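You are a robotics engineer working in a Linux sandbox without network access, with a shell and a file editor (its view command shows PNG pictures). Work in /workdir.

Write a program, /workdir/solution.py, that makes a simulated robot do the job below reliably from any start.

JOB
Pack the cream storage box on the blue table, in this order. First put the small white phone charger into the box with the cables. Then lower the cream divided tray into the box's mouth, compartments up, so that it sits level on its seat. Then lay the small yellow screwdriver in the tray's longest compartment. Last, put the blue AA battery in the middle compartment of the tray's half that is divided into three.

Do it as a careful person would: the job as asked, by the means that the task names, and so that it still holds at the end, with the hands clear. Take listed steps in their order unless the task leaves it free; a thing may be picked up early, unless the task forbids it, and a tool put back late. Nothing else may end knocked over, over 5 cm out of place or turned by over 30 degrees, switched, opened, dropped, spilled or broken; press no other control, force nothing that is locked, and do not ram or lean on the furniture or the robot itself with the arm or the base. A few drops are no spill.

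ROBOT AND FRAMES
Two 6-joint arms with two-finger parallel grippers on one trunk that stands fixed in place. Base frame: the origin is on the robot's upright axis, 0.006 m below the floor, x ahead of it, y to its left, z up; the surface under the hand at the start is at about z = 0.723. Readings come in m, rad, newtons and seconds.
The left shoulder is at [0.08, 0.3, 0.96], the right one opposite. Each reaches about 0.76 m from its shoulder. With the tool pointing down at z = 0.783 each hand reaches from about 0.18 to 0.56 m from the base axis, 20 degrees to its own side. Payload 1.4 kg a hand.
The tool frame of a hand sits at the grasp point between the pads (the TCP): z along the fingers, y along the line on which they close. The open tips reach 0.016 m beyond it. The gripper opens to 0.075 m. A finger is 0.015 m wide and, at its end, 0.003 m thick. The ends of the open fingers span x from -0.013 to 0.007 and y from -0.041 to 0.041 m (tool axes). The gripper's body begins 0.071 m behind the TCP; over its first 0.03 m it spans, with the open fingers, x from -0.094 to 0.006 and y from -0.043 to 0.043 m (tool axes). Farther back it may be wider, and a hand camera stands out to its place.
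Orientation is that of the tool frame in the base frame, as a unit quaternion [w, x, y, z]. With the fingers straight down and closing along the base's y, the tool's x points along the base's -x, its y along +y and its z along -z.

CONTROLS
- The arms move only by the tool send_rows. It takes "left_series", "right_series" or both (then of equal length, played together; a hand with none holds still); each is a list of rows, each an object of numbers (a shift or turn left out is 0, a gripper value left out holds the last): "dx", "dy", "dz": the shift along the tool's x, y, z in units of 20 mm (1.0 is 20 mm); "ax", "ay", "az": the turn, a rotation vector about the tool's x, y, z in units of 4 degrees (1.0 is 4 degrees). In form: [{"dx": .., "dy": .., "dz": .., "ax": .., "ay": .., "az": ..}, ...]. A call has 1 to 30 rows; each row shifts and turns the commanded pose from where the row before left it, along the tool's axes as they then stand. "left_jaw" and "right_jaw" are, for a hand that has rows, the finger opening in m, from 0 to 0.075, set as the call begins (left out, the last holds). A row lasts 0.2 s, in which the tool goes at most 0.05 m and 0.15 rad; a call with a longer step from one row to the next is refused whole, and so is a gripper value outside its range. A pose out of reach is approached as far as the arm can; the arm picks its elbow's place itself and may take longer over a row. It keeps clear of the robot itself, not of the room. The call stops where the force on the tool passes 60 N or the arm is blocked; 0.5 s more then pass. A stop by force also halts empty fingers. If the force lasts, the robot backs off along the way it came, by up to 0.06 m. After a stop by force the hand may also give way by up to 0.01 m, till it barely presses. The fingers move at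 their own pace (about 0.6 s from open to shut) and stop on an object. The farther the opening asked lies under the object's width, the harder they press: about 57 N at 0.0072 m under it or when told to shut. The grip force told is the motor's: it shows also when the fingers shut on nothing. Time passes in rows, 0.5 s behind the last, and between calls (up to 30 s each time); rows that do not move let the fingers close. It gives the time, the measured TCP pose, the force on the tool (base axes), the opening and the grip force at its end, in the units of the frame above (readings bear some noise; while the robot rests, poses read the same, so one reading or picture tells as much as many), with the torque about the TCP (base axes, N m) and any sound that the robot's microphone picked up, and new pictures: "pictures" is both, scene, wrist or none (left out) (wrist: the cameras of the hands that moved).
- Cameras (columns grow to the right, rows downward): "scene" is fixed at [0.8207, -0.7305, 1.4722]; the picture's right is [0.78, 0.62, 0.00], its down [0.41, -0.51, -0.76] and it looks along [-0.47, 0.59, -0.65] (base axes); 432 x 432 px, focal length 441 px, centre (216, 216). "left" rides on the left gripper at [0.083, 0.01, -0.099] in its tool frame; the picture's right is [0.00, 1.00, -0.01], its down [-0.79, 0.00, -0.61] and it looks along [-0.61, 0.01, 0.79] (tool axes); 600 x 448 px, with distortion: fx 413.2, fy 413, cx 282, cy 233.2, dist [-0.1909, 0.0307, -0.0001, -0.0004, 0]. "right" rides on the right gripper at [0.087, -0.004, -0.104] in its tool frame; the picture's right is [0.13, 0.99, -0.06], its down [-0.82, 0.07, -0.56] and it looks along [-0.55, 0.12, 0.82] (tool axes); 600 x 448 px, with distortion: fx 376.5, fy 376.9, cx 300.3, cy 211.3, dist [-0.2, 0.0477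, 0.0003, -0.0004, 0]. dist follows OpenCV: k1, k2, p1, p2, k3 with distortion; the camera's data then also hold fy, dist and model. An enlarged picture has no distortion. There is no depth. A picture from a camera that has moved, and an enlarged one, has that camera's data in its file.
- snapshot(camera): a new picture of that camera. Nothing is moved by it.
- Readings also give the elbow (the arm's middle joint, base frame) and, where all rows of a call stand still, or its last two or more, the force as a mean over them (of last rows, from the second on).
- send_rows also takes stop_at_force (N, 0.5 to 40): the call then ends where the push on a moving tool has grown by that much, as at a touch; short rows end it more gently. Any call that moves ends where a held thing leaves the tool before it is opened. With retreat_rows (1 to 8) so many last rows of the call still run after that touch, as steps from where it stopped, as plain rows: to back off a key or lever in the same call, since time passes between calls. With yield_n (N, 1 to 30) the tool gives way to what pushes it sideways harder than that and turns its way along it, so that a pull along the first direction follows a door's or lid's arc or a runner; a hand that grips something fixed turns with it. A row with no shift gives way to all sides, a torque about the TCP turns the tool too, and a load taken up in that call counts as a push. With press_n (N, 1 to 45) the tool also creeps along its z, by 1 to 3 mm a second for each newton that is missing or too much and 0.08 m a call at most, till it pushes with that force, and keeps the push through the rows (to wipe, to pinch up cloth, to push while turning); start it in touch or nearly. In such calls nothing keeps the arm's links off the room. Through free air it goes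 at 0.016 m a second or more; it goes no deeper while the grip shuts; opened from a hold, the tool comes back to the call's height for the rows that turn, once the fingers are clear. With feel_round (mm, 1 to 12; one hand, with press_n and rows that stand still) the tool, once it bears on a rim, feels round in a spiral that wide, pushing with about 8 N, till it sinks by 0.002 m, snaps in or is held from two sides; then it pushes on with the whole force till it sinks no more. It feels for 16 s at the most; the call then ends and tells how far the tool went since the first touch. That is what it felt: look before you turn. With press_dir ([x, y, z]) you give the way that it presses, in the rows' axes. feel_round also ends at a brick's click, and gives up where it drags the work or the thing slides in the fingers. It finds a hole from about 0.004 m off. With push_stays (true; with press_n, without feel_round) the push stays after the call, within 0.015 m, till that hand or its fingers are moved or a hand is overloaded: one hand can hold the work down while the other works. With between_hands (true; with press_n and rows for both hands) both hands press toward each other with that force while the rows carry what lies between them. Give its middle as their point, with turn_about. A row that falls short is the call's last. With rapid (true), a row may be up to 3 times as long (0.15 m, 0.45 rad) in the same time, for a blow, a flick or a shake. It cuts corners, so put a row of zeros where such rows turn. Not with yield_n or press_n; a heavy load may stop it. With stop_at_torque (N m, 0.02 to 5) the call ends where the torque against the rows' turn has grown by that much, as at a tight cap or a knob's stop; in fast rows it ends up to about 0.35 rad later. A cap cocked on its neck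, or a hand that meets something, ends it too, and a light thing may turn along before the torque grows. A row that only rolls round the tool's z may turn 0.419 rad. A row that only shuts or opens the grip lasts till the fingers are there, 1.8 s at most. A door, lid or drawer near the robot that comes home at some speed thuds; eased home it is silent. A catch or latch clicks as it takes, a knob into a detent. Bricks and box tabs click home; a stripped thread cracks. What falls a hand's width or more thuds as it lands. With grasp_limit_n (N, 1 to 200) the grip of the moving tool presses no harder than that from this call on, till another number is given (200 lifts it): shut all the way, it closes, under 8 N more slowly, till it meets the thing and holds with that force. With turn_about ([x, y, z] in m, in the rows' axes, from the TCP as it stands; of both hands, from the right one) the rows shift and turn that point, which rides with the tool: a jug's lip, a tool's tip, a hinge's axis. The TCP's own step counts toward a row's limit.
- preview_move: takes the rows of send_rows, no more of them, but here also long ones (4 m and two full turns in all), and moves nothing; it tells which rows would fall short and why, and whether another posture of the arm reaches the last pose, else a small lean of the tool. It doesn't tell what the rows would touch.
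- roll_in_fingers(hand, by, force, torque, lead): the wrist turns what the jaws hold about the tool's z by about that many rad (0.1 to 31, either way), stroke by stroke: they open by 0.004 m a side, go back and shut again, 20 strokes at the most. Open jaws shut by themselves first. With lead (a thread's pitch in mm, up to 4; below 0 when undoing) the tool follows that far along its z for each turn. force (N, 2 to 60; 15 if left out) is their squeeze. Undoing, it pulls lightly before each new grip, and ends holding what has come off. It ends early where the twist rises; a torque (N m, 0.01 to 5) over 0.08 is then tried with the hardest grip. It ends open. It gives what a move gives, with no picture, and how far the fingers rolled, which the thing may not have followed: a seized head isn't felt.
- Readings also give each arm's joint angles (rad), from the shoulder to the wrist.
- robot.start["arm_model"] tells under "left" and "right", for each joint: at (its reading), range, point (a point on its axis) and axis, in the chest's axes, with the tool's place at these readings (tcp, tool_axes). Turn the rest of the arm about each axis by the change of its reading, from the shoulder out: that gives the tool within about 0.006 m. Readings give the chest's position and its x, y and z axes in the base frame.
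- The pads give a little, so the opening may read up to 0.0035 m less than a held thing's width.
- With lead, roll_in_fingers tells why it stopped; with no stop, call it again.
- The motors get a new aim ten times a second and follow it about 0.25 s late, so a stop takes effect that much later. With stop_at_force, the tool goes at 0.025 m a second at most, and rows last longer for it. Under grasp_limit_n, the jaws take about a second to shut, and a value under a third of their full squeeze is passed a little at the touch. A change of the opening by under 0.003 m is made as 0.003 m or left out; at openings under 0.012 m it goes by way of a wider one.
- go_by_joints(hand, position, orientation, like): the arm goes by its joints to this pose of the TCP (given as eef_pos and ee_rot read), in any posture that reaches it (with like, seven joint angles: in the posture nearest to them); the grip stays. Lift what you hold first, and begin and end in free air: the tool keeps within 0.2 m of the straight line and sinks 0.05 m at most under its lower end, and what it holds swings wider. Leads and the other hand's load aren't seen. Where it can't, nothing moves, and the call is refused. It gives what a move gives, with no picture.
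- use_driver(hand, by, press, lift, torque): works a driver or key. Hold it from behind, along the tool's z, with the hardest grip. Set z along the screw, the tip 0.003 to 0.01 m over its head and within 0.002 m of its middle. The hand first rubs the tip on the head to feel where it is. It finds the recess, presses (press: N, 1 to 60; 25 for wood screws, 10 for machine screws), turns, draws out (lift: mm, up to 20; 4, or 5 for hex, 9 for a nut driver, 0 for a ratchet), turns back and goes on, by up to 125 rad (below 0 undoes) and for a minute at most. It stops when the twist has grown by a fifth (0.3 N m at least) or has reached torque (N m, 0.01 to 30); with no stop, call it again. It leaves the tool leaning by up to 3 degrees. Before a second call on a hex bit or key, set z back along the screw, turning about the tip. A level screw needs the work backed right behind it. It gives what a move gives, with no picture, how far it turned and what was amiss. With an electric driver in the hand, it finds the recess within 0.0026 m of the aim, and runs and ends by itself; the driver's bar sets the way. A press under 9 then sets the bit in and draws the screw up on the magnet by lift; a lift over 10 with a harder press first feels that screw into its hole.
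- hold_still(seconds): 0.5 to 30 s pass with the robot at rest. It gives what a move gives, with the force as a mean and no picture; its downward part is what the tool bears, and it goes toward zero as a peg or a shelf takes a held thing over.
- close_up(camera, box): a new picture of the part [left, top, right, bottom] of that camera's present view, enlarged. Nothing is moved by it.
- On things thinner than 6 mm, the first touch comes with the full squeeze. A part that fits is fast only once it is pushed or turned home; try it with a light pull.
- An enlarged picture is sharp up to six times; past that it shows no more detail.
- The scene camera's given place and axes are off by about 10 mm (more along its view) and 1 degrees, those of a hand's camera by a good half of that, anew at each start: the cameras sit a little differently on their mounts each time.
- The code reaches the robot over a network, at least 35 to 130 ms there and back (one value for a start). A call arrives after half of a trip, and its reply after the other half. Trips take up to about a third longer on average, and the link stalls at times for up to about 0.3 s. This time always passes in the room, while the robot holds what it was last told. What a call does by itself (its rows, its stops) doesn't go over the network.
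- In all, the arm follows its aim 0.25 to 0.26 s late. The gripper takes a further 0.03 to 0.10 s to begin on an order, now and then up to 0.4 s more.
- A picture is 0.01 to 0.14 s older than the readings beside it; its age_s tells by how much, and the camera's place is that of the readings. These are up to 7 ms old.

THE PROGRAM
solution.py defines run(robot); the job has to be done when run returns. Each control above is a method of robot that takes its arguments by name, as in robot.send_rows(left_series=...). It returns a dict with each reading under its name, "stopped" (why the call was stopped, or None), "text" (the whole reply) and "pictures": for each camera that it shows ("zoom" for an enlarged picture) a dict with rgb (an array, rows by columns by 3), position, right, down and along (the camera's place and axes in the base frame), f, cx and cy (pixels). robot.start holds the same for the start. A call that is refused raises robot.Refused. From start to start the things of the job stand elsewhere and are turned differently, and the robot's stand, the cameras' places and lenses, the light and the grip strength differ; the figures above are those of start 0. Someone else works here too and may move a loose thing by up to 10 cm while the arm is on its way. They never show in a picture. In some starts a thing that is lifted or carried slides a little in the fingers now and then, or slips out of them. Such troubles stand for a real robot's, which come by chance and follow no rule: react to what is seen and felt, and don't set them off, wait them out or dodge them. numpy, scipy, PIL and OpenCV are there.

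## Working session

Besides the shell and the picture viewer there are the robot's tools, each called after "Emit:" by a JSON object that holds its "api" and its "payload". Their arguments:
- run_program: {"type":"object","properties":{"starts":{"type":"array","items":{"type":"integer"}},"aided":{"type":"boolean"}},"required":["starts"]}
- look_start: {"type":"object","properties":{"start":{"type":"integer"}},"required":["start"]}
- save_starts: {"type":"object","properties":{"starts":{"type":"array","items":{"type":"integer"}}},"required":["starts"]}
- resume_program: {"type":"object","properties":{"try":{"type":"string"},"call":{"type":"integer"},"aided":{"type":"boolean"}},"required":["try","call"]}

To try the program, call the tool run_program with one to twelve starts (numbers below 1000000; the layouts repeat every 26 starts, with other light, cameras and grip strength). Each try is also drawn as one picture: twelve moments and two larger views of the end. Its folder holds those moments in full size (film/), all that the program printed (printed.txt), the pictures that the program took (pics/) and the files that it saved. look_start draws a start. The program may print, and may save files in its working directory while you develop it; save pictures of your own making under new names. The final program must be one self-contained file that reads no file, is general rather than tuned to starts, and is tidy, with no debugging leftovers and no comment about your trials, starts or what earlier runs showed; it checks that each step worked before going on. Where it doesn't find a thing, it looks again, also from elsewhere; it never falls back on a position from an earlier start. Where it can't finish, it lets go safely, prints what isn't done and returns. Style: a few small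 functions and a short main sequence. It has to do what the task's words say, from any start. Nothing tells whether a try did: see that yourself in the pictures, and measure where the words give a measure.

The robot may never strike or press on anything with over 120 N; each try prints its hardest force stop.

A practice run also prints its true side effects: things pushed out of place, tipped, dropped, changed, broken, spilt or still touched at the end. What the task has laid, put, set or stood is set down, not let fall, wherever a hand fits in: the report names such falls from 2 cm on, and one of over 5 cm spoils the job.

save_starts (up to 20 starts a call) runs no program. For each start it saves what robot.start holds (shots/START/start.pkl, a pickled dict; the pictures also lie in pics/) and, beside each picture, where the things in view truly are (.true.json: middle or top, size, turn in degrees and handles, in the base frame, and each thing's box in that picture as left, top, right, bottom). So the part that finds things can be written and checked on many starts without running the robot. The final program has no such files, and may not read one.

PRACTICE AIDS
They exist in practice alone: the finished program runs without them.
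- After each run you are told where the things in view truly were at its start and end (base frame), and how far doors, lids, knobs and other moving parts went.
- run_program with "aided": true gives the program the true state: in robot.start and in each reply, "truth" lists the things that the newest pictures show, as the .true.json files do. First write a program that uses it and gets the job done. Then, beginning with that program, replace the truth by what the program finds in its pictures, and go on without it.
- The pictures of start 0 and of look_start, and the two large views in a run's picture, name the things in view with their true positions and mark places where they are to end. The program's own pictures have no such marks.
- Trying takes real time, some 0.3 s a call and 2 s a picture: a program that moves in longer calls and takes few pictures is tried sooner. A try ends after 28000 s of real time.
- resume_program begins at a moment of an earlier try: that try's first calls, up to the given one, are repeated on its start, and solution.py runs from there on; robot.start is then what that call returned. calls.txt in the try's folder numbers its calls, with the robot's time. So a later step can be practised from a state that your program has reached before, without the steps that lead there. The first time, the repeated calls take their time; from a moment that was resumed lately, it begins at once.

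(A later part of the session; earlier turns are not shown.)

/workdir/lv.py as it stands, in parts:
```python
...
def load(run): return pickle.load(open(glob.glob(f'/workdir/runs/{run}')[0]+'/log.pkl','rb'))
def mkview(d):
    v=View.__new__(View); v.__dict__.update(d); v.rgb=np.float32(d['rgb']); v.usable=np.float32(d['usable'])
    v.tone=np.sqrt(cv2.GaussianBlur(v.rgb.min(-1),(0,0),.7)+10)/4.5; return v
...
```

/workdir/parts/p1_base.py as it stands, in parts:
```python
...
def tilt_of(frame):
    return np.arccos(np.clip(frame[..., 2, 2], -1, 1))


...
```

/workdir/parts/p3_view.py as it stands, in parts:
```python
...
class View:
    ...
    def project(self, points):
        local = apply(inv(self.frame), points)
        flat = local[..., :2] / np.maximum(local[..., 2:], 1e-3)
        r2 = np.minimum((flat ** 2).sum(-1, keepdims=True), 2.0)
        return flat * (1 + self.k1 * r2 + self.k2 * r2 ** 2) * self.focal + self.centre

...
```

```bash
cd /workdir; cat parts/p1_base.py parts/p2_kin.py parts/p3_view.py parts/p4_model.py
```

```text
"""Packs the storage box: charger in, tray on its seat, screwdriver and battery in the tray."""
import functools
import itertools
import re

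import cv2
import numpy as np
from numpy.linalg import inv, norm
from scipy import ndimage
from scipy.optimize import least_squares
from scipy.spatial.transform import Rotation

UP = np.array([0.0, 0.0, 1.0])


class Setback(Exception):
    """A step has not gone as planned."""


# ---------------------------------------------------------------- poses (4 x 4 matrices, singly or in stacks)

def pose(position=(0, 0, 0), rotation=np.eye(3)):
    out = np.zeros(np.broadcast_shapes(np.shape(position)[:-1], np.shape(rotation)[:-2]) + (4, 4))
    out[..., :3, :3], out[..., :3, 3], out[..., 3, 3] = rotation, position, 1
    return out


def turn(axis, angle):
    i, j = {"x": (1, 2), "y": (2, 0), "z": (0, 1)}[axis]
    out = pose(np.zeros(np.shape(angle) + (3,)))
    out[..., i, i] = out[..., j, j] = np.cos(angle)
    out[..., j, i], out[..., i, j] = np.sin(angle), -np.sin(angle)
    return out


def vector(*parts):
    return np.stack(np.broadcast_arrays(*parts), -1).astype(float)


def twist(step):
    return pose(step[:3], Rotation.from_rotvec(step[3:]).as_matrix())


def rotvec(frame):
    return Rotation.from_matrix(frame[..., :3, :3]).as_rotvec()


def steps_between(poses):
    """Shift and rotation vector from each pose to the next, in its own axes."""
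    steps = inv(poses[:-1]) @ poses[1:]
    return np.c_[steps[:, :3, 3], rotvec(steps)]


def line(start, end):
    step = steps_between(np.array([start, end]))[0]
    return np.array([start @ twist(share * step) for share in np.linspace(0.1, 1, 10)])


def apart(first, second):
    """Distance and angle between two poses."""
    return norm(steps_between(np.array([first, second])).reshape(2, 3), axis=1)


def toward(start, end, most):
    """The pose that lies from start toward end by at most a distance and an angle."""
    share = np.minimum(most / (apart(start, end) + 1e-9), 1)
    return start @ twist(steps_between(np.array([start, end]))[0] * np.repeat(share, 3))


def apply(frame, points):
    moved = np.asarray(points, float) @ np.swapaxes(frame[..., :3, :3], -1, -2)
    return moved + (frame[..., :3, 3] if np.ndim(points) == 1 else frame[..., None, :3, 3])


def shifted(frame, offset):
    return pose(offset) @ frame


def raised(frame, height):
    return shifted(frame, vector(0, 0, height))


def yaw_of(frame):
    return np.arctan2(frame[..., 1, 0], frame[..., 0, 0])


def tilt_of(frame):
    return np.arccos(np.clip(frame[..., 2, 2], -1, 1))


def levelled(frame):
    return pose(frame[:3, 3]) @ turn("z", yaw_of(frame))


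def wrap(angle, period=2 * np.pi):
    return (angle + period / 2) % period - period / 2


def tool_pose(position, heading, lean=0.0, side=0.0):
    """Fingers down, the camera looking along the heading; lean tips them forward, side to the left."""
    return pose(position) @ turn("z", heading) @ turn("x", side) @ turn("y", np.pi - lean)


def shortfall(value, wanted):
    return np.maximum(wanted - value, 0)


def best_of(cost, low, high, count=2500):
    """Minimises a cost of rows of parameters by sampling ever closer round the best rows."""
    random = np.random.default_rng(0)
    pool = random.uniform(low, high, (count, len(low)))
    for spread in (0.12, 0.08, 0.05, 0.03, 0.015, 0.008):
        elite = pool[np.argsort(cost(*pool.T))[:max(count // 100, 4)]]
        near = np.repeat(elite, 20, axis=0)
        pool = np.r_[elite, np.clip(near + random.normal(0, spread, near.shape) * np.subtract(high, low), low, high)]
    costs = cost(*pool.T)
    return pool[costs.argmin()], costs.min()


# ---------------------------------------------------------------- arm kinematics

UPPER_ARM, FOREARM, FOREARM_BEND, WRIST_LINK, SHOULDER_OFFSET = 0.264, 0.2522, 0.2402, 0.0741, 0.02
WRIST_IN_TOOL = np.array([-0.0443, 0.0, -0.166])
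JOINT_LOW = np.array([-2.4, -1.2, 0.58, -1.515, -1.5, -2.04])  # the elbow stays well short of straight
JOINT_HIGH = np.array([2.4, 2.0, 2.8, 1.515, 1.5, 2.04])


def joints_for(root, tool):
    """Swing, shoulder, elbow, wrist pitch, wrist yaw and roll; past full stretch the elbow leaves its range."""
    x, y, z = np.moveaxis(apply(tool, WRIST_IN_TOOL) - root, -1, 0)
    swing = np.arctan2(y, x)
    local = turn("z", -swing) @ tool
    lean, side = np.arctan2(local[..., 0, 2], -local[..., 2, 2]), np.arcsin(np.clip(local[..., 1, 2], -1, 1))
    roll = yaw_of(turn("y", -np.pi) @ turn("x", -side) @ turn("y", lean) @ local)
    out, rise = np.hypot(x, y) - SHOULDER_OFFSET - WRIST_LINK * np.sin(lean), z + WRIST_LINK * np.cos(lean)
    cosine = (out ** 2 + rise ** 2 - UPPER_ARM ** 2 - FOREARM ** 2) / (2 * UPPER_ARM * FOREARM)
    bend = np.arccos(np.clip(cosine, -1, 1)) - 2 * shortfall(1, cosine)
    shoulder = np.arctan2(out, rise) - np.arctan2(FOREARM * np.sin(bend), UPPER_ARM + FOREARM * np.cos(bend))
    elbow = bend + FOREARM_BEND
    return vector(swing, shoulder, elbow, np.pi - lean - shoulder - elbow, side, roll)


def chain_for(root, joints):
    """The tool pose for these joints, and the places of the forearm's middle and the two wrist motors."""
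    swing, shoulder, elbow, pitch, side, roll = np.moveaxis(joints, -1, 0)
    upper = pose(root) @ turn("z", swing) @ pose([SHOULDER_OFFSET, 0, 0]) @ turn("y", shoulder)
    fore = upper @ pose(UPPER_ARM * UP) @ turn("y", elbow - FOREARM_BEND) @ pose(FOREARM * UP)
    wrist = fore @ turn("y", pitch + FOREARM_BEND) @ pose(WRIST_LINK * UP)
    places = np.stack([apply(fore, -FOREARM / 2 * UP), fore[..., :3, 3], apply(wrist, [-0.06, 0, 0])], -2)
    return wrist @ turn("x", -side) @ turn("z", roll) @ pose(-WRIST_IN_TOOL), places


def within_limits(joints):
    """The nearest joints that the arm can take; an overstretched arm keeps its direction."""
    excess = shortfall(joints[..., 2:3], JOINT_LOW[2])
    return np.clip(joints + excess * [0, -0.49, 1, -0.51, 0, 0], JOINT_LOW, JOINT_HIGH)


def strain(joints):
    """A cost that is small near a joint's limit and large past it."""
    slack = np.minimum(joints - JOINT_LOW, JOINT_HIGH - joints) * [1, 1, 0.5, 1, 1, 1]
    return (60 * shortfall(slack, 0.13) ** 2 + 200 * shortfall(slack, 0.01)).sum(-1)


# ---------------------------------------------------------------- cameras

class View:
    """A picture with its camera; frame takes camera coordinates to the base frame."""

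    def __init__(self, picture):
        axes = np.column_stack([picture["right"], picture["down"], picture["along"]])
        self.frame = pose(picture["position"], Rotation.from_matrix(axes).as_matrix())
        self.rgb = np.asarray(picture["rgb"], np.float32)
        self.focal = np.array([picture["f"], picture.get("fy", picture["f"])])
        self.centre = np.array([picture["cx"], picture["cy"]]) - 0.5
        self.k1, self.k2 = picture.get("dist", (0, 0))[:2]
        self.usable = np.ones(self.rgb.shape[:2], np.float32)
        self.tone = np.sqrt(cv2.GaussianBlur(self.rgb.min(-1), (0, 0), 0.7) + 10) / 4.5

    @property
    def eye(self):
        return self.frame[:3, 3]

    def project(self, points):
        local = apply(inv(self.frame), points)
        flat = local[..., :2] / np.maximum(local[..., 2:], 1e-3)
        r2 = np.minimum((flat ** 2).sum(-1, keepdims=True), 2.0)
        return flat * (1 + self.k1 * r2 + self.k2 * r2 ** 2) * self.focal + self.centre

    def rays(self, pixels):
        flat = bent = (np.asarray(pixels, float) - self.centre) / self.focal
        for _ in range(12):
            r2 = (flat ** 2).sum(-1, keepdims=True)
            flat = bent / (1 + self.k1 * r2 + self.k2 * r2 ** 2)
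        return np.concatenate([flat, np.ones_like(flat[..., :1])], -1) @ self.frame[:3, :3].T

    def on_level(self, pixels, height):
        rays = self.rays(pixels)
        return self.eye + rays * (height - self.eye[2]) / rays[..., 2:]

    def hide(self, frame, balls):
        """Marks as unusable what lies behind the hull of these balls (rows of x, y, z and radius in a frame)."""
        points = apply(frame, np.concatenate([balls[:, :3] + balls[:, 3:] * way for way in np.r_[np.eye(3), -np.eye(3)]]))
        ahead = points[apply(inv(self.frame), points)[:, 2] > 0.02]
        if len(ahead) > 2:
            hull = cv2.convexHull(np.int32(self.project(ahead)))
            cv2.polylines(cv2.fillConvexPoly(self.usable, hull, 0), [hull], True, 0, 9)


def sample(image, pixels):
    pixels = np.clip(pixels, -1e4, 1e4).astype(np.float32)
    return cv2.remap(image, pixels if pixels.ndim == 3 else pixels[None], None, cv2.INTER_LINEAR)


def level_grid(frame, half_x, half_y, step):
    """Points of a frame's xy plane; columns run along x, rows along y."""
    x, y = np.meshgrid(np.arange(-half_x, half_x, step), np.arange(-half_y, half_y, step))
    return apply(frame, np.dstack([x, y, np.zeros_like(x)]))



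def mount_error(view, tool, opening, brightest):
    """How far, in tool axes, a hand's camera is from its stated place, judged by where it sees the dark fingertips."""
    tips, found = np.array([[0.005, side * (opening / 2 + 0.0018), 0.0155] for side in (-1, 1)]), []
    for tip, root in zip(view.project(apply(tool, tips)), view.project(apply(tool, tips * [0, 1.1, -1.5]))):
        near = cv2.circle(np.zeros(brightest.shape, np.uint8), np.int32(tip), 45, 1, -1) > 0
        dark = ndimage.binary_opening(brightest < np.percentile(brightest[near], [2, 60]).mean(), np.ones((3, 3)))
        labels = ndimage.label(dark)[0]
        label = labels[dark][norm(np.argwhere(dark)[:, ::-1] - root, axis=1).argmin()]
        pixels = np.r_[np.argwhere((labels == label) & near)[:, ::-1], [root]]
        reach = pixels @ (tip - root) / norm(tip - root)
        found.append(pixels[reach > reach.max() - 5].mean(0))
    fit = least_squares(lambda error: (view.project(apply(tool, tips - error)) - found).ravel(), np.zeros(3))
    return fit.x, norm(fit.fun)

# ---------------------------------------------------------------- box and tray, found by their edges

def edges_of(outline, height, lip=0.0):
    """Rows of (point, direction to the bright side, depth of the lip) round an outline that is bright on its left."""
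    loop = np.r_[outline, outline[:1]] @ [1, 1j]
    run = np.r_[0, np.cumsum(np.abs(np.diff(loop)))]
    here, ahead = (np.interp(np.arange(0.0025, run[-1], 0.005) + lead, run, loop) for lead in (0, 1e-5))
    left = 1j * (ahead - here) / 1e-5
    return vector(here.real, here.imag, height, left.real, left.imag, 0, lip)


def rounded(half_x, half_y, radius, notch=0.0, notch_width=1.0):
    """A rounded rectangle, anticlockwise, with a notch in the middle of each short side."""
    arc, dip = np.linspace(0, np.pi / 2, 9), np.linspace(0, 0.03, 11)
    quarter = np.r_[np.c_[half_x - notch * np.exp(-(dip / notch_width) ** 2), dip],
                    np.c_[half_x - radius + radius * np.cos(arc), half_y - radius + radius * np.sin(arc)]]
    half = np.r_[quarter, (quarter * [-1, 1])[:0:-1]]
    return np.r_[half, -half]


def strip(x0, y0, x1, y1):
    return [(x0, y0), (x1, y0), (x1, y1), (x0, y1)]


# Proportions at scale 1. The frame of the box or tray is in the middle of its rim, x along the long side.
TABLE_HEIGHT, BOX_HEIGHT, TRAY_HEIGHT, FLANGE = 0.75, 0.16, 0.04, 0.004
CROSS_WALL, HALF_WALL, WALL_TOP, TRAY_FLOOR, CABLES = -0.0403, 0.057, -0.004, -0.037, -0.08
SMALLEST, LARGEST = 0.9, 1.1
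BOX_RIM = edges_of(rounded(0.132, 0.096, 0.032), 0)
TRAY_RIM = edges_of(rounded(0.1253, 0.0903, 0.031, 0.0142, 0.0122), 0, lip=0.0032)
TRAY_WALLS = np.r_[edges_of(rounded(0.1176, 0.0822, 0.0266, 0.0143, 0.0157)[::-1], 0),
                   edges_of(strip(-0.098, -0.0012, -0.025, 0.0012), WALL_TOP),
                   edges_of(strip(0.042, -0.0012, 0.098, 0.0012), WALL_TOP),
                   edges_of(strip(CROSS_WALL - 0.0012, -0.075, CROSS_WALL + 0.0012, 0.075), WALL_TOP),
                   edges_of(strip(HALF_WALL - 0.0012, 0.005, HALF_WALL + 0.0012, 0.075), WALL_TOP),
                   edges_of(strip(-0.0203, -0.0052, 0.0395, 0.0052), 0)]
BOX_EDGES = np.r_[BOX_RIM, edges_of(rounded(0.121, 0.085, 0.024)[::-1], 0)]
TRAY_EDGES = np.r_[TRAY_RIM, TRAY_WALLS]
SEATED_EDGES = np.r_[BOX_RIM - [0, 0, FLANGE, 0, 0, 0, 0], TRAY_WALLS]


def find_edges(view, model, frame, scale, reach):
    """For each model point: the picture's nearest clear edge, its normal, its clarity, and whether it is in view."""
    points = apply(frame, model[:, :3] * scale)
    inward = model[:, 3:6] @ frame[:3, :3].T
    pixels = view.project(points)
    along = view.project(points + 1e-3 * np.cross(inward, frame[:3, 2])) - pixels
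    normals = along[:, ::-1] * [1, -1] / (norm(along, axis=1, keepdims=True) + 1e-9)
    span = np.maximum(reach * view.focal[0] / norm(points - view.eye, axis=1), 1.5)[:, None]
    steps = np.arange(-np.ceil(span.max()) - 2, np.ceil(span.max()) + 2.1, 0.5)
    lines = pixels[:, None] + normals[:, None] * steps[:, None]
    usable = ndimage.minimum_filter1d(sample(view.usable, lines), 5) > 0.99
    slope = ndimage.gaussian_filter1d(sample(view.tone, lines), 1.2, order=1) * 2 * usable
    peaks = (slope >= ndimage.maximum_filter1d(slope, 5)) & (np.abs(steps) <= span)
    merit = np.tanh(slope / 0.05) * peaks * (1 - 0.5 * (steps / span) ** 2)
    rows, best = np.arange(len(model)), merit.argmax(1).clip(1, len(steps) - 2)
    low, mid, high = (slope[rows, best + k] for k in (-1, 0, 1))
    offset = steps[best] + np.clip(0.25 * (high - low) / np.maximum(2 * mid - low - high, 1e-6), -0.5, 0.5)
    clarity = np.clip((mid - 0.008) / 0.025, 0, 1) * (merit[rows, best] > 0)
    burnt_out = (sample(view.rgb, pixels - 2.5 * normals)[0].min(-1) > 235) & (clarity < 1)
    return pixels + normals * offset[:, None], normals, clarity, usable[:, len(steps) // 2] & ~burnt_out


def fit_edges(view, model, frame, scale, reaches=(0.012, 0.008, 0.005, 0.003, 0.002)):
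    """Moves a model onto the picture's edges: its frame, the share of it that matches and the share in view."""
    stiffness, model = np.array([20, 20, 20, 8, 8, 2]), model.copy()
    lip_shows = ((apply(inv(frame), view.eye) - model[:, :3] * scale) * model[:, 3:6]).sum(1) < 0
    model[:, 2] -= lip_shows * model[:, 6]
    for reach in reaches:
        found, normals, clarity, _ = find_edges(view, model, frame, scale, reach)
        width = max(0.3 * reach * view.focal[0] / norm(frame[:3, 3] - view.eye), 0.6)

        def misses(step):
            return ((view.project(apply(frame @ twist(step), model[:, :3] * scale)) - found) * normals).sum(1)

        step, start = np.zeros(6), misses(np.zeros(6))
        slopes = np.column_stack([(misses(1e-4 * unit) - start) / 1e-4 for unit in np.eye(6)])
        for spread in (3, 2, 1.5, 1, 1, 1):
            weighted = slopes.T * clarity / (1 + ((start + slopes @ step) / (width * spread)) ** 2) ** 2
            step = np.linalg.solve(weighted @ slopes + np.diag((stiffness * width) ** 2), -weighted @ start)
        frame = frame @ twist(step)
    _, _, clarity, seen = find_edges(view, model, frame, scale, 0.001)
    return frame, clarity[seen].sum() / max(seen.sum(), 1), seen.mean()


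def search_edges(view, model, plane, extent, scale, yaws):
    """Guesses (score, frame, scale) for where in a plane, round its origin, the model matches the picture's edges."""
    step, border = 0.003 * scale, 56
    pixels = view.project(level_grid(plane, extent + border * step, extent + border * step, step))
    tone, usable = sample(view.tone, pixels), cv2.erode(sample(view.usable, pixels), np.ones((3, 3)))
    slope = cv2.Sobel(tone, -1, 1, 0) + 1j * cv2.Sobel(tone, -1, 0, 1)
    strength = np.tanh(np.abs(slope) / 0.6) ** 2
    maps = [cv2.dilate(strength * np.cos(np.angle(slope) - way).clip(0) ** 6, np.ones((3, 3))) * usable
            + 0.35 * (1 - usable) for way in np.float32(np.arange(16) * np.pi / 8)]
    size, guesses = len(tone) - 2 * border, []
    for yaw in yaws:
        cells = np.rint(apply(turn("z", yaw), model[::3, :3] * scale)[:, :2] / step).astype(int) + border
        ways = np.rint((np.arctan2(model[::3, 4], model[::3, 3]) + yaw) * 8 / np.pi).astype(int) % 16
        score = sum(maps[way][y:y + size, x:x + size] for (x, y), way in zip(cells, ways))
        _, best, _, cell = cv2.minMaxLoc(cv2.blur(score, (3, 3)))
        guesses.append((best, plane @ pose(np.r_[np.array(cell) * step - extent, 0]) @ turn("z", yaw), scale))
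    return sorted(guesses, key=lambda guess: -guess[0])[:4]
```

```bash
cd /workdir; cat parts/p4b_things.py parts/p5_room.py; cat build.py sm.py ed.py parts/x_rec.py; ls runs | tail -20
```

```text
# ---------------------------------------------------------------- small things, found by colour and shape

def disk(width):
    return cv2.getStructuringElement(cv2.MORPH_ELLIPSE, (width, width))


def warmth(rgb):
    """From about -0.6 for the blue table through 0 for grey to 0.7 for yellow."""
    return (rgb[..., :2].mean(-1) - rgb[..., 2]) / (rgb.max(-1) + 10)


def is_blue(rgb):
    return (warmth(rgb) < -0.15) & (rgb[..., 2] > 30)


def is_white(rgb, ground, strict):
    return (warmth(rgb) > (-0.25, -0.08, -0.1)[strict]) & (warmth(rgb) < 0.3) & (rgb[..., 0] > (50, 75, 75)[strict])


def is_yellow(rgb, ground, strict):
    least = np.maximum(warmth(ground) + (0.13, 0.25, 0)[strict], (0.08, 0.2, 0.42)[strict])
    return (warmth(rgb) > least) & (rgb[..., 1] > 0.5 * rgb[..., 0] + 15)


def is_deep_blue(rgb, ground, strict):
    def violet(colour):
        return (colour[..., 2] - colour[..., 1]) / (np.ptp(colour, axis=-1) + 5)

    dark_blue = is_blue(rgb) & (warmth(rgb) < -0.22) & (rgb[..., 1] < (2, 2, 0.68)[strict] * ground[..., 1])
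    on_blue = dark_blue & (violet(rgb) > violet(ground) + (0.055, 0.09, 0.1)[strict])
    return np.where(is_blue(ground), on_blue, warmth(rgb) < warmth(ground) - (0.2, 0.35, 0.5)[strict])


class Thing:
    """A body with its long axis along x, and thin metal parts (the tail) at its +x end."""

    def __init__(self, name, colour, size, squareness, tail):
        self.name, self.colour, self.tail = name, colour, np.array(tail, float)
        self.length, self.width, self.height = size
        angles = np.arange(16) * np.pi / 8
        ring = np.c_[np.cos(angles), np.sin(angles)]
        ring = np.sign(ring) * np.abs(ring) ** (1 / squareness) * size[1:] / 2
        self.body = np.array([(end * self.length / 2, y, z) for end in (-1, 1) for y, z in ring])
        spine = np.linspace(-0.5, 0.5, 6) * (self.length - 0.7 * self.height)
        self.balls = np.r_[vector(spine, 0, 0, self.height / 2), vector(*self.tail.T, 0.002)]
        self.middle = (self.tail[:, 0].max() - self.length / 2) / 2
        self.points = np.r_[self.body[::2], self.tail]  #D


CHARGER = Thing("charger", is_white, (0.032, 0.026, 0.022), 2.2,
                [(x, y, 0) for x in np.linspace(0.021, 0.032, 4) for y in (-0.0095, 0.0095)])
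SCREWDRIVER = Thing("screwdriver", is_yellow, (0.046, 0.0115, 0.0115), 1,
                    [(x, 0, 0) for x in np.linspace(0.03, 0.071, 8)])
BATTERY = Thing("battery", is_deep_blue, (0.039, 0.014, 0.014), 1,
                [(x, y, 0.003) for x in (0.024, 0.028) for y in (-0.003, 0.003)])
WAYS = np.c_[np.cos(np.arange(24) * np.pi / 12), np.sin(np.arange(24) * np.pi / 12)]


def match_outline(view, thing, outline, level, metal_at, likely_yaw):
    """The misfit of the thing's shape to a blob's outline, and the frame in which it is least."""
    def seen_on_level(points):
        return (view.eye + (points - view.eye) * (level - view.eye[2]) / (points[..., 2:] - view.eye[2]))[..., :2]

    yaw, size = (grid.ravel() for grid in np.meshgrid(np.radians(np.arange(0, 360, 2)), np.arange(0.7, 1.3, 0.04)))
    frames = pose(np.r_[outline.mean(0), level]) @ turn("z", yaw)
    resize = pose(rotation=size[:, None, None] * np.eye(3))
    bounds = (outline @ WAYS.T).max(0) + 0.0005
    excess = bounds - (seen_on_level(apply(frames @ resize, thing.body)) @ WAYS.T).max(1)
    shift = excess @ WAYS / 12
    excess -= shift @ WAYS.T
    frames = shifted(frames, vector(*shift.T, 0))
    tail = seen_on_level(apply(frames @ resize, thing.tail))
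    shows = (tail @ WAYS.T - bounds).max(-1) > 0.001
    metal = (metal_at(tail) * shows).sum(1) / (shows.sum(1) + 1)
    misfit = excess.std(1) / 0.001 + np.abs(excess.mean(1)) / 0.002 + ((size - 1) / 0.2) ** 2 + 2 * (1 - metal)
    grazing = (norm(view.eye - frames[0, :3, 3]) / (view.eye[2] - level)) ** 2
    best = np.argmin(misfit + 0.6 * grazing * (np.cos(yaw - likely_yaw) < 0.7))
    return misfit[best], frames[best]


def blobs_of(thing, top, ground):
    """Hull and filled share of each blob of the thing's colour and rough size in a top view with 1 mm pixels."""
    for strict in (0, 1, 2):
        mask = cv2.morphologyEx(np.uint8(thing.colour(top, ground, strict)), cv2.MORPH_OPEN, disk(3))
        mask = cv2.morphologyEx(mask, cv2.MORPH_CLOSE, disk(1 if thing is CHARGER else (11, 11, 25)[strict]))
        mask = cv2.morphologyEx(mask, cv2.MORPH_OPEN, disk(2 * int(thing.width * 250) + 1))
        for contour in cv2.findContours(mask, cv2.RETR_LIST, cv2.CHAIN_APPROX_NONE)[0]:
            hull = cv2.convexHull(contour)
            if 0.3 < cv2.contourArea(hull) * 1e-6 / (thing.length * thing.width) < 4:
                yield hull[:, 0], cv2.contourArea(contour) / cv2.contourArea(hull)


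def find_thing(view, thing, centre, extent, likely_yaw, on_table):
    """Candidates (misfit, frame) for a thing that lies on a level floor within extent of centre, best first."""
    level = centre[2] + thing.height / 2
    grid = level_grid(pose([centre[0], centre[1], level]), extent, extent, 0.001)
    pixels = view.project(grid)
    top, usable = sample(cv2.GaussianBlur(view.rgb, (0, 0), 0.7), pixels), sample(view.usable, pixels) > 0.99
    bare = usable & (is_blue(top) == on_table)
    if not bare.any():
        return []
    top[~usable] = usual = np.median(top[bare], axis=0)
    ground = np.float32(cv2.medianBlur(np.uint8(np.where(bare[..., None], top, usual)), 51))
    metal = cv2.dilate(np.clip(((top - ground)[..., 0] * (1 if on_table else -1) - 10) / 40, 0, 1), disk(3))
    plain, vivid = np.where(usable, bare, 0.5), thing.colour(top, ground, 2)
    found = []
    for hull, filled in blobs_of(thing, top, ground):
        misfit, frame = match_outline(view, thing, grid[hull[:, 1], hull[:, 0], :2], level,
                                      lambda places: sample(metal, (places - grid[0, 0, :2]) * 1000), likely_yaw)
        inside = cv2.fillConvexPoly(np.zeros(usable.shape, np.uint8), hull, 1)
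        around = cv2.dilate(inside, np.ones((17, 17))) > cv2.dilate(inside, np.ones((5, 5)))
        flaws = shortfall(np.array([vivid[inside > 0].mean(), filled, plain[around].mean()]), [0.25, 0.85, 0.85])
        found.append((misfit + flaws @ [20, 8, 8], frame))
    return sorted(found, key=lambda candidate: candidate[0])

# ---------------------------------------------------------------- free space

def outline_distance(points, half_x, half_y, radius):
    x, y = np.abs(points[..., 0]) - half_x + radius, np.abs(points[..., 1]) - half_y + radius
    return corner_distance(x, y) - radius


def corner_distance(a, b):
    """Signed distance to the region where both a and b are below zero."""
    return np.hypot(np.maximum(a, 0), np.maximum(b, 0)) + np.minimum(np.maximum(a, b), 0)


def box_distance(local, berth):
    """The box is a tapering wall with a lip round its mouth and a grip at each end; outside it is given a berth."""
    z = local[..., 2]
    inner = outline_distance(local, 0.121, 0.085, 0.028) - 0.09 * np.minimum(z, 0)
    lip = np.minimum(inner - 0.011, outline_distance(local, 0.142, 0.04, 0.005))
    return np.minimum(corner_distance(np.maximum(-inner, inner - 0.003 - berth), z),
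                      corner_distance(np.maximum(-inner, lip - berth), np.abs(z + 0.018) - 0.018))


def tray_distance(local):
    x, y, z = np.moveaxis(local, -1, 0)
    taper = 0.3 * np.clip(-z, 0, TRAY_HEIGHT)
    inner = outline_distance(local, 0.117 - taper - 0.014 * np.exp(-(y / 0.016) ** 2), 0.082 - taper, 0.026)
    walls = np.minimum(np.minimum(np.abs(y), np.abs(x - CROSS_WALL)), np.hypot(x - HALF_WALL, np.minimum(y, 0)))
    handle = corner_distance(np.abs(x - 0.01) - 0.03, np.hypot(y, z + 0.003) - 0.0055)
    return np.min([corner_distance(np.abs(inner - 0.004) - 0.004, z), handle,
                   corner_distance(np.maximum(walls - 0.001, inner), z - WALL_TOP)], axis=0)


class Room:
    """What is known of the workplace: its scale, the table's height, and where things were last seen."""

    def __init__(self):
        self.scale, self.table, self.berth, self.setbacks = LARGEST, TABLE_HEIGHT * LARGEST, 0.005, 0
        self.box, self.tray, self.places, self.failed_grips = None, None, {}, []

    def on_table(self, frame):
        return frame[2, 3] < self.table + 0.035

    def distance(self, points):
        """From each point to the robot's shoulder plate or the walls of the box and tray, whichever is nearest."""
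        if self.box is None:
            return points[..., 2] - self.table - BOX_HEIGHT * self.scale
        nearest = corner_distance(points[..., 0] - 0.125, points[..., 2] - 0.9)
        for frame, measure in ((self.box, lambda local: box_distance(local, self.berth)), (self.tray, tray_distance)):
            if frame is not None:
                nearest = np.minimum(nearest, measure(apply(inv(frame), points) / self.scale) * self.scale)
        return nearest

    def above(self, tool, height):
        """The pose from which to come down to another: over it, and out from under the box's lip."""
        local, core = apply(inv(self.box), tool[..., :3, 3]), np.array([0.1, 0.064, 1]) * self.scale
        away = (local - np.clip(local, -core, core)) @ self.box[:3, :3].T
        gap = norm(away, axis=-1, keepdims=True) + 0.001
        sidestep = np.clip(0.12 - gap, 0, 0.03) * (tool[..., 2, 3:] < self.table + 0.045)
        return shifted(tool, height * UP + away / gap * sidestep)


# Parts of the hand as balls: rows of x, y, z and radius in the tool frame.
NOTHING = np.zeros((0, 4))
HAND = np.array([(x, y, -0.081, 0.01) for x in np.linspace(-0.086, -0.002, 5) for y in np.linspace(-0.037, 0.037, 4)]
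                + [(-0.044, 0, z, 0.036) for z in (-0.115, -0.14, -0.17)] + [(-0.08, 0, -0.11, 0.02)]
                + [(x, 0, -0.108, 0.011) for x in (0.01, 0.03, 0.05, 0.07)] + [(0.089, 0, -0.109, 0.021)])
ROUGH_HAND = np.array([(-0.01, 0, -0.02), (-0.06, 0, -0.07), (-0.044, 0, -0.13), (0.06, 0, -0.11)])
FINGER_RAIL = np.array([(x, y, z, 0) for x in (-0.094, 0) for y in np.linspace(-0.09, 0.09, 7) for z in (-0.066, -0.1)])
FINGERTIP, LIMB_RADIUS = 0.016, 0.055


def fingers(opening):
    """The outlines of both fingers' outer faces."""
    z = np.r_[np.linspace(-0.064, FINGERTIP, 19), FINGERTIP, np.linspace(FINGERTIP, -0.064, 12)]
    x = np.r_[np.interp(z[:19], [-0.064, -0.04, -0.008, FINGERTIP], [-0.085, -0.05, -0.018, -0.005]), 0, [0.006] * 12]
    y = opening / 2 + np.interp(z, [-0.064, -0.02, FINGERTIP], [0.028, 0.012, 0.003])
    return np.r_[vector(x, y, z, 0), vector(x, -y, z, 0)]


def held(balls, grip):
    """A thing's balls in the tool frame, where grip is the tool's pose in the thing's frame."""
    return np.c_[apply(inv(grip), balls[:, :3]), balls[:, 3]]


def lowest(tool, balls):
    return (apply(tool, balls[:, :3])[..., 2] - balls[:, 3]).min(-1)
import glob,sys
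s=''.join(open(f).read() for f in sorted(glob.glob('/workdir/parts/p*.py')))
if 'dev' in sys.argv: s+=open('/workdir/parts/x_rec.py').read()
else: s=''.join(l for l in s.splitlines(True) if not l.rstrip().endswith('#D'))
for extra in sys.argv[2:]: s+=open(extra).read()
compile(s,'s','exec'); open('/workdir/solution.py','w').write(s); print(len(s.splitlines()),'lines')
"""sm.py RUNGLOB: compact summary of runs"""
from lv import *
import os
def T_(n):
    t=n[6]
    if t is None: return {}
    return {x['name']:x for x in (t['things'] if isinstance(t,dict) else t)}
for r in [r for a in sys.argv[1:] for r in sorted(glob.glob('runs/'+a),key=lambda r:(r[:8],int(r.split('start')[1])))]:
    N=load(r[5:]); o=[]; T={}
    for i,n in enumerate(N):
        k=n[0]
        if k=='look': T.update(T_(n))
        if k=='survey':
            o.append('s%.3f/%.3f'%(n[3],n[4])+('/true%.3f'%(T['divided tray']['size'][0]/.25) if 'divided tray' in T else ''))
        if k=='grasp': o.append(f'{i}G{n[1][0]}'+(tl(n[2]) if n[1]=='tray' else 't%.0f'%(180-np.degrees(tilt_of(n[2]))) if n[2] is not None else '')+'c%.0f'%n[3])
        if k=='touch': o.append('z%+.0f'%((n[1]-n[2])*1000))
        if k=='between': o.append('(%.0f,%.0f)'%(n[1]*1000,n[2]*1000))
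        if k=='down': o.append('down%.0f'%(n[1]*1000))
        if k=='probe': o.append('probe%s%.0f'%('' if n[2] else '!',n[3]*1000))
        if k=='thing' and n[2] and n[2][0][0]<5.5: o.append('%s%.1f'%(n[1][0],n[2][0][0]))
        if k=='sight' and o and (n[3]<.8 or n[4]<.35): o.append(f'<{i}{n[1]} q{n[3]:.2f}/{n[4]:.2f}>')
        if k=='lined': o.append('L%.0f:%.0f/%.0f'%(n[2][2,3]*1000,n[3]*1000,np.degrees(tilt_of(n[2]))))
        if k=='seated': o.append('SEAT%.0f..%.0f'%(n[2]*1000,n[3]*1000))
        if k=='setback': o.append(f'**{i} {n[1]}**')
    lag=max(((norm((n[3]-n[4])[:3,3]),i) for i,n in enumerate(N) if n[0]=='move'))
    force=max(((norm(n[7]),i) for i,n in enumerate(N) if n[0]=='move'))
    c=T.get('phone charger'); st=T.get(SEAT)
    end=''
    if c and st:
        tray,box,sc=truth_frames(T)
        end='| ch %.0f tray dz%.0f '%((c['foot_top_z'][1]-st['top'][2])*1000,(tray-box)[2,3]*1000-4*sc)+' '.join(str((apply(inv(tray),T[k]['centre'])/sc*1000).round().astype(int).tolist()) for k in ('small screwdriver','aa battery') if k in T)
    if os.environ.get('Q'): o=[x[:60] for x in o if x[0] in '*' or x[:4] in ('SEAT','prob','down')]
    print(r[5:],' '.join(o),'| lag %.0f@%d F%.0f@%d'%(lag[0]*1000,lag[1],*force),end)
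def edit(p,*pairs):
    p='/workdir/parts/'+p; s=open(p).read()
    for a,b in pairs:
        assert s.count(a)==1,(p,a,s.count(a))
        s=s.replace(a,b)
    open(p,'w').write(s)
def between(p,a,b,new):
    p='/workdir/parts/'+p; s=open(p).read(); i=s.index(a); j=s.index(b,i) if b else len(s)
    open(p,'w').write(s[:i]+new+s[j:])


import pickle, time, traceback
NOTES = []
def note(kind, *items):
    if kind == "move":
        r = items[-1]; n = items[0]
        extra = [l for l in r["text"].split("\n") if not l.startswith(("left", "right", "time_s", "chest"))]
        items = items[:-1] + (r["time_s"], r[n + "_force"], r["stopped"], extra)
    if kind == "look":
        v = items[1]
        items = (items[0], dict(frame=v.frame, rgb=np.uint8(v.rgb), focal=v.focal, centre=v.centre, k1=v.k1, k2=v.k2, usable=np.uint8(v.usable))) + items[2:]
    NOTES.append((kind,) + items)
_run = run
def run(robot):
    t = time.process_time()
    try:
        _run(robot)
    except Exception:
        print(traceback.format_exc()[-700:])
    finally:
        print("cpu", round(time.process_time() - t), "looks", sum(n[0] == "look" for n in NOTES))
        pickle.dump(NOTES, open("log.pkl", "wb"))
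021_start59
021_start60
021_start61
021_start62
021_start63
021_start64
021_start65
022_start66
022_start67
022_start68
022_start69
022_start70
022_start71
022_start72
022_start73
022_start74
022_start75
022_start85
022_start89
023_start85
```

```bash
cd /workdir; cat lv.py | head -60; python lv.py 022_start89 170:222 | cut -c1-220
```

```text
"""lv.py RUN [a:b] [m] -> list notes (m: with moves);  lv.py RUN pics i j k.. [scale=..] -> montage v/a.png of looks (note indices or a:b)"""
from dev import *
def load(run): return pickle.load(open(glob.glob(f'/workdir/runs/{run}')[0]+'/log.pkl','rb'))
def mkview(d):
    v=View.__new__(View); v.__dict__.update(d); v.rgb=np.float32(d['rgb']); v.usable=np.float32(d['usable'])
    v.tone=np.sqrt(cv2.GaussianBlur(v.rgb.min(-1),(0,0),.7)+10)/4.5; return v
def fr(F): return 'None' if F is None else '[%.0f %.0f %.0f y%.0f t%.1f]'%(*F[:3,3]*1000,np.degrees(yaw_of(F)),np.degrees(tilt_of(F)))
def tl(F): return 'None' if F is None else '[%.0f %.0f %.0f h%.0f t%.0f]'%(*F[:3,3]*1000,np.degrees(np.arctan2(-F[0,1],F[1,1])),180-np.degrees(tilt_of(F)))
TH={t.name:t for t in (CHARGER,SCREWDRIVER,BATTERY)}
def text(n):
    k=n[0]
    if k=='move': return f"{n[1][0]} {n[2]}r {tl(n[3])} lag {((n[3]-n[4])[:3,3]*1000).round(1)} {np.degrees(apart(n[3],n[4])[1]):.1f} o{n[5]*1000:.1f} t{n[6]:.0f} {n[8] or ''} {' '.join(n[9])[:150]}"
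    if k=='look': return f"LOOK {n[1][0]} {tl(n[3])}"
    if k=='sight': return f"  {n[1]} {fr(n[2])} q{n[3]:.2f} seen{n[4]:.2f} s{n[5]:.3f}"
    if k=='thing': return f"  {n[1]} "+' '.join(f'{m:.1f}{fr(F)}' for m,F in n[2][:1])
    return k+' '+' '.join(tl(x) if getattr(x,'shape',0)==(4,4) and x[2,2]<0 else fr(x) if getattr(x,'shape',0)==(4,4) else f'{x:.4g}' if isinstance(x,float) else str(np.round(x,3)) if isinstance(x,np.ndarray) else str(x) for x in n[1:])
def picture(N,i):
    v=mkview(N[i][2]); items=[]
    for n in N[i+1:]:
        if n[0] in('look','move'): break
        if n[0]=='sight': items.append((apply(n[2],(BOX_EDGES if n[1]=='box' else TRAY_EDGES)[:,:3]*n[5]),(0,0,255) if n[1]=='box' else (0,160,0)))
        if n[0]=='thing' and n[2] and n[2][0][0]<6: items.append((apply(n[2][0][1],TH[n[1]].points),(255,0,255)))
    im=draw(v,items); c=cv2.findContours(np.uint8(v.usable<.5),cv2.RETR_LIST,cv2.CHAIN_APPROX_NONE)[0]; cv2.drawContours(im,c,-1,(0,200,255),1)
    return im
if __name__=='__main__':
    N=load(sys.argv[1]); A=sys.argv[2:]
    if A and A[0]=='pics':
        I=[i for a in A[1:] for i in (range(*map(int,a.split(':'))) if ':' in a else [int(a)]) if i<len(N) and N[i][0]=='look']
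        cols=2 if len(I)<3 else 3 if len(I)<7 else 4 if len(I)<13 else 5
        mont([picture(N,i) for i in I],'v/a.png',cols,min(1,2.6/cols),[str(i) for i in I])
    else:
        a,b=next((map(int,x.split(':')) for x in A if ':' in x),(0,len(N))); out=''
        for i,n in list(enumerate(N))[a:b]:
            if n[0] in('move','place') and 'm' not in A: continue
            t=text(n); out+=t if t.startswith('  ') else f'\n{i} {t}'
        print(out)

172 LOOK r [473 -239 1116 h118 t38]  tray [540 -83 975 y-82 t1.0] q0.93 seen0.59 s0.959
174 lined 0.1 [8 -4 97 y1 t1.0] 0.009772
177 LOOK r [473 -239 1116 h118 t38]  tray [540 -81 952 y-83 t0.3] q0.96 seen0.59 s0.959
179 lined 0.075 [6 -4 73 y-0 t0.3] 0.006006
182 LOOK r [473 -239 1116 h118 t38]  tray [543 -73 938 y-82 t0.3] q0.95 seen0.59 s0.959
184 lined 0.058 [-1 1 60 y0 t0.3] 0.001415
187 LOOK r [473 -239 1116 h118 t38]  tray [545 -74 933 y-82 t0.7] q0.97 seen0.59 s0.959
189 lined 0.046 [-1 2 54 y0 t0.7] 0.004986
192 LOOK r [473 -239 1116 h118 t38]  tray [544 -74 932 y-82 t0.5] q0.96 seen0.59 s0.959
194 lined 0.046 [-1 1 53 y0 t0.5] 0.004312
197 LOOK r [473 -239 1116 h118 t38]  tray [543 -74 923 y-83 t0.2] q0.95 seen0.59 s0.959
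199 lined 0.046 [-1 0 45 y-0 t0.2] 0.001116
202 LOOK r [473 -239 1116 h118 t38]  tray [545 -75 900 y-83 t0.1] q0.98 seen0.57 s0.959
204 lined 0.018 [0 2 22 y-0 t0.1] 0.002486
217 LOOK r [473 -239 1116 h118 t38]  tray [546 -72 870 y-83 t3.2] q0.93 seen0.89 s0.959
219 seated [2 -3 -8 y180 t3.2] -0.01356 -0.002609
```

```bash
cd /workdir; python lv.py 022_start89 160:172 | cut -c1-220;  python lv.py 022_start89 219:320 | cut -c1-220; python lv.py 022_start89 pics 163:173 202 217
```

```text
  tray [381 322 762 y64 t2.8] q0.85 seen0.23 s0.959
164 LOOK r [473 -239 1116 h118 t38]
166 LOOK r [473 -239 1116 h118 t38]  box [543 -75 876 y97 t3.1] q0.92 seen0.72 s0.959

219 seated [2 -3 -8 y180 t3.2] -0.01356 -0.002609
223 LOOK l [492 -14 1060 h80 t36]  tray [545 -73 872 y-84 t2.6] q0.99 seen0.91 s0.959
225 grasp tray [-39 -24 -13 h90 t45] 5.564
228 LOOK l [517 -37 924 h6 t45]  tray [546 -66 872 y-83 t0.3] q0.92 seen0.80 s0.959
242 LOOK l [518 -32 860 h7 t45]  tray [575 -62 872 y-82 t0.4] q0.72 seen0.69 s0.959
244 setback the tray has moved
249 LOOK l [488 -26 1054 h82 t32]  tray [547 -70 873 y-83 t2.2] q0.98 seen0.89 s0.959
251 grasp tray [-39 -24 -13 h90 t45] 5.564
254 LOOK l [519 -35 926 h7 t45]  tray [548 -66 872 y-83 t0.2] q0.96 seen0.78 s0.959
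266 LOOK l [518 -30 859 h7 t45]  tray [569 -62 872 y-83 t0.6] q0.66 seen0.68 s0.959
273 LOOK r [398 -205 1101 h-10 t43]
275 LOOK r [398 -205 1101 h-10 t43]  box [543 -64 871 y98 t0.5] q0.95 seen0.73 s0.959
280 LOOK r [398 -205 1101 h-10 t43]  tray [545 -61 965 y-81 t6.1] q0.88 seen0.58 s0.959
282 lined 0.1 [-2 2 87 y1 t6.1] 0.01222
285 LOOK r [398 -205 1101 h-10 t43]  tray [541 -64 951 y-82 t0.5] q0.88 seen0.57 s0.959
287 lined 0.075 [-0 -2 72 y0 t0.5] 0.00304
290 LOOK r [398 -205 1101 h-10 t43]  tray [543 -65 943 y-82 t0.7] q0.87 seen0.56 s0.959
292 lined 0.058 [1 -1 64 y0 t0.7] 0.003956
295 LOOK r [398 -205 1101 h-10 t43]  tray [541 -64 927 y-83 t0.5] q0.88 seen0.56 s0.959
297 lined 0.046 [0 -2 49 y-1 t0.5] 0.003261
300 LOOK r [398 -205 1101 h-10 t43]  tray [541 -64 928 y-83 t0.3] q0.87 seen0.57 s0.959
302 lined 0.046 [-0 -3 50 y-0 t0.3] 0.003647
305 LOOK r [398 -205 1101 h-10 t43]  tray [544 -66 926 y-82 t0.2] q0.88 seen0.56 s0.959
307 lined 0.046 [2 -0 48 y-0 t0.2] 0.002733
310 LOOK r [398 -205 1101 h-10 t43]  tray [545 -66 900 y-82 t0.5] q0.92 seen0.54 s0.959
312 lined 0.018 [2 1 22 y-0 t0.5] 0.002605
```

View /workdir/v/a.png

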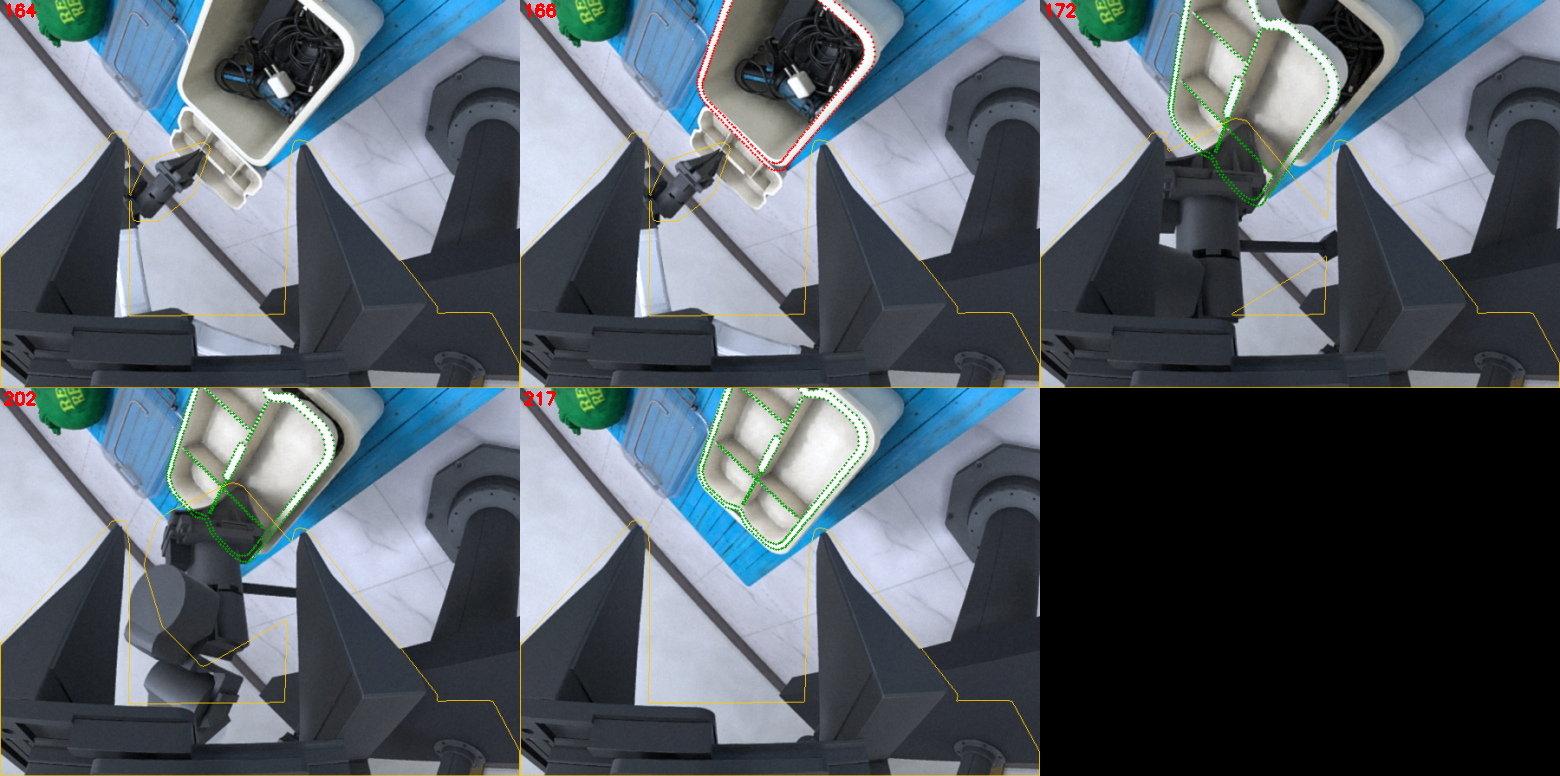

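```bash
cd /workdir; cat > t22.py <<'E'
from lv import *
rows=[]
for r in sorted(glob.glob('runs/01[3-8]_*')+glob.glob('runs/02[12]_*')):
    try: N=load(r[5:])
    except Exception: continue
    o=[]
    last=None
    for i,n in enumerate(N):
        if n[0]=='look': lk=n
        if n[0]=='sight' and n[1]=='box': last=(i,n,lk)
        if n[0]=='lined' and last:
            j,b,l=last; last=None
            v=mkview(l[2]); px=v.project(b[2][:3,3])
            o.append('t%.1f q%.2f s%.2f px%d,%d'%(np.degrees(tilt_of(b[2])),b[3],b[4],*px))
        if n[0]=='seated': o.append('[%.0f..%.0f]'%(n[2]*1000,n[3]*1000))
    print(r[5:],' '.join(o))
E
python t22.py
```

```text
013_start12 t0.8 q1.00 s0.69 px324,114 [0..2]
013_start18 t1.3 q0.99 s0.66 px348,82 [0..2]
013_start19 t0.4 q0.98 s0.93 px292,137 [-1..0]
013_start21 t1.2 q1.00 s0.74 px334,73 [-1..1]
013_start23 t0.3 q0.98 s0.63 px299,106 [2..3]
013_start25 
014_start20 
014_start22 t0.8 q0.92 s0.93 px341,132 [-3..-0]
014_start24 t0.2 q0.93 s0.71 px316,79 [0..2]
014_start25 t0.9 q0.98 s0.93 px315,145 [-3..-0]
014_start26 t0.8 q0.97 s0.88 px357,110 [-0..1]
014_start27 t1.0 q1.00 s0.91 px315,113 [-0..2]
014_start30 t2.7 q0.99 s0.85 px240,129 [1..2]
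014_start47 
015_start20 t1.7 q0.98 s1.00 px323,117 [-0..1]
015_start22 t0.7 q0.95 s0.90 px340,134 [-2..-0]
015_start38 t0.8 q1.00 s0.76 px343,120 [-1..1]
015_start47 t3.0 q1.00 s0.93 px225,147 [-0..1]
016_start41 t2.2 q0.99 s0.93 px316,123 [-1..2]
016_start42 t1.6 q0.93 s1.00 px303,126 [-1..3]
016_start43 t1.2 q0.99 s0.93 px303,116 [-4..-2]
016_start44 t2.1 q0.88 s0.85 px350,116 [0..3]
017_start45 t0.3 q0.89 s0.89 px335,143 [1..2]
017_start46 t1.3 q0.98 s0.92 px259,133 [-1..1]
017_start48 t0.8 q0.99 s0.89 px353,145 [-2..-1]
017_start49 t0.1 q0.96 s0.90 px326,163 [-0..0]
018_start50 t1.0 q1.00 s1.00 px285,159 [-0..2]
018_start51 t0.6 q0.96 s0.95 px316,164 [-1..0]
018_start52 t0.8 q0.99 s0.94 px307,125 [-1..1]
018_start53 t2.5 q1.00 s0.98 px325,121 [-4..-2]
021_start54 t1.5 q0.99 s1.00 px303,146 [-1..0]
021_start55 t1.1 q0.99 s0.84 px218,125 t1.1 q1.00 s0.94 px286,125 [-0..2]
021_start56 t1.0 q1.00 s0.86 px271,130 [1..1]
021_start57 t0.8 q0.99 s0.95 px356,152 [1..2]
021_start58 t1.1 q0.99 s1.00 px311,136 [-2..0]
021_start59 t0.4 q0.99 s0.85 px355,121 [1..2]
021_start60 t0.9 q0.99 s0.95 px340,144 [-0..1]
021_start61 t0.9 q0.94 s0.70 px332,74 [-1..2]
021_start62 t0.3 q0.99 s0.82 px294,116 t0.2 q0.99 s0.91 px294,112 [-1..1]
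021_start63 t0.3 q0.85 s0.99 px336,130 [-0..1]
021_start64 t1.3 q0.98 s0.85 px302,148 [1..2]
021_start65 t1.8 q1.00 s0.90 px209,173 [-1..1]
022_start66 t1.4 q0.99 s0.88 px282,132 [-0..2]
022_start67 t1.2 q1.00 s0.71 px319,88 [-1..2]
022_start68 t0.5 q0.99 s0.96 px314,131 [-0..1]
022_start69 t0.9 q0.98 s0.99 px279,140 [0..1]
022_start70 t2.3 q0.86 s0.75 px317,106 [0..2]
022_start71 t0.7 q1.00 s0.63 px326,70 [-0..0]
022_start72 t1.3 q1.00 s0.99 px312,142 [-1..1]
022_start73 [-121..-120] t0.9 q1.00 s0.90 px240,172 [0..1]
022_start74 t0.8 q0.99 s0.98 px346,135 [-0..1]
022_start75 t0.9 q0.99 s0.63 px315,103 [2..3]
022_start85 t0.2 q0.99 s1.00 px331,150 [-0..2]
022_start89 t3.1 q0.92 s0.72 px283,85 [-14..-3] t0.5 q0.95 s0.73 px219,78 [0..2]
```

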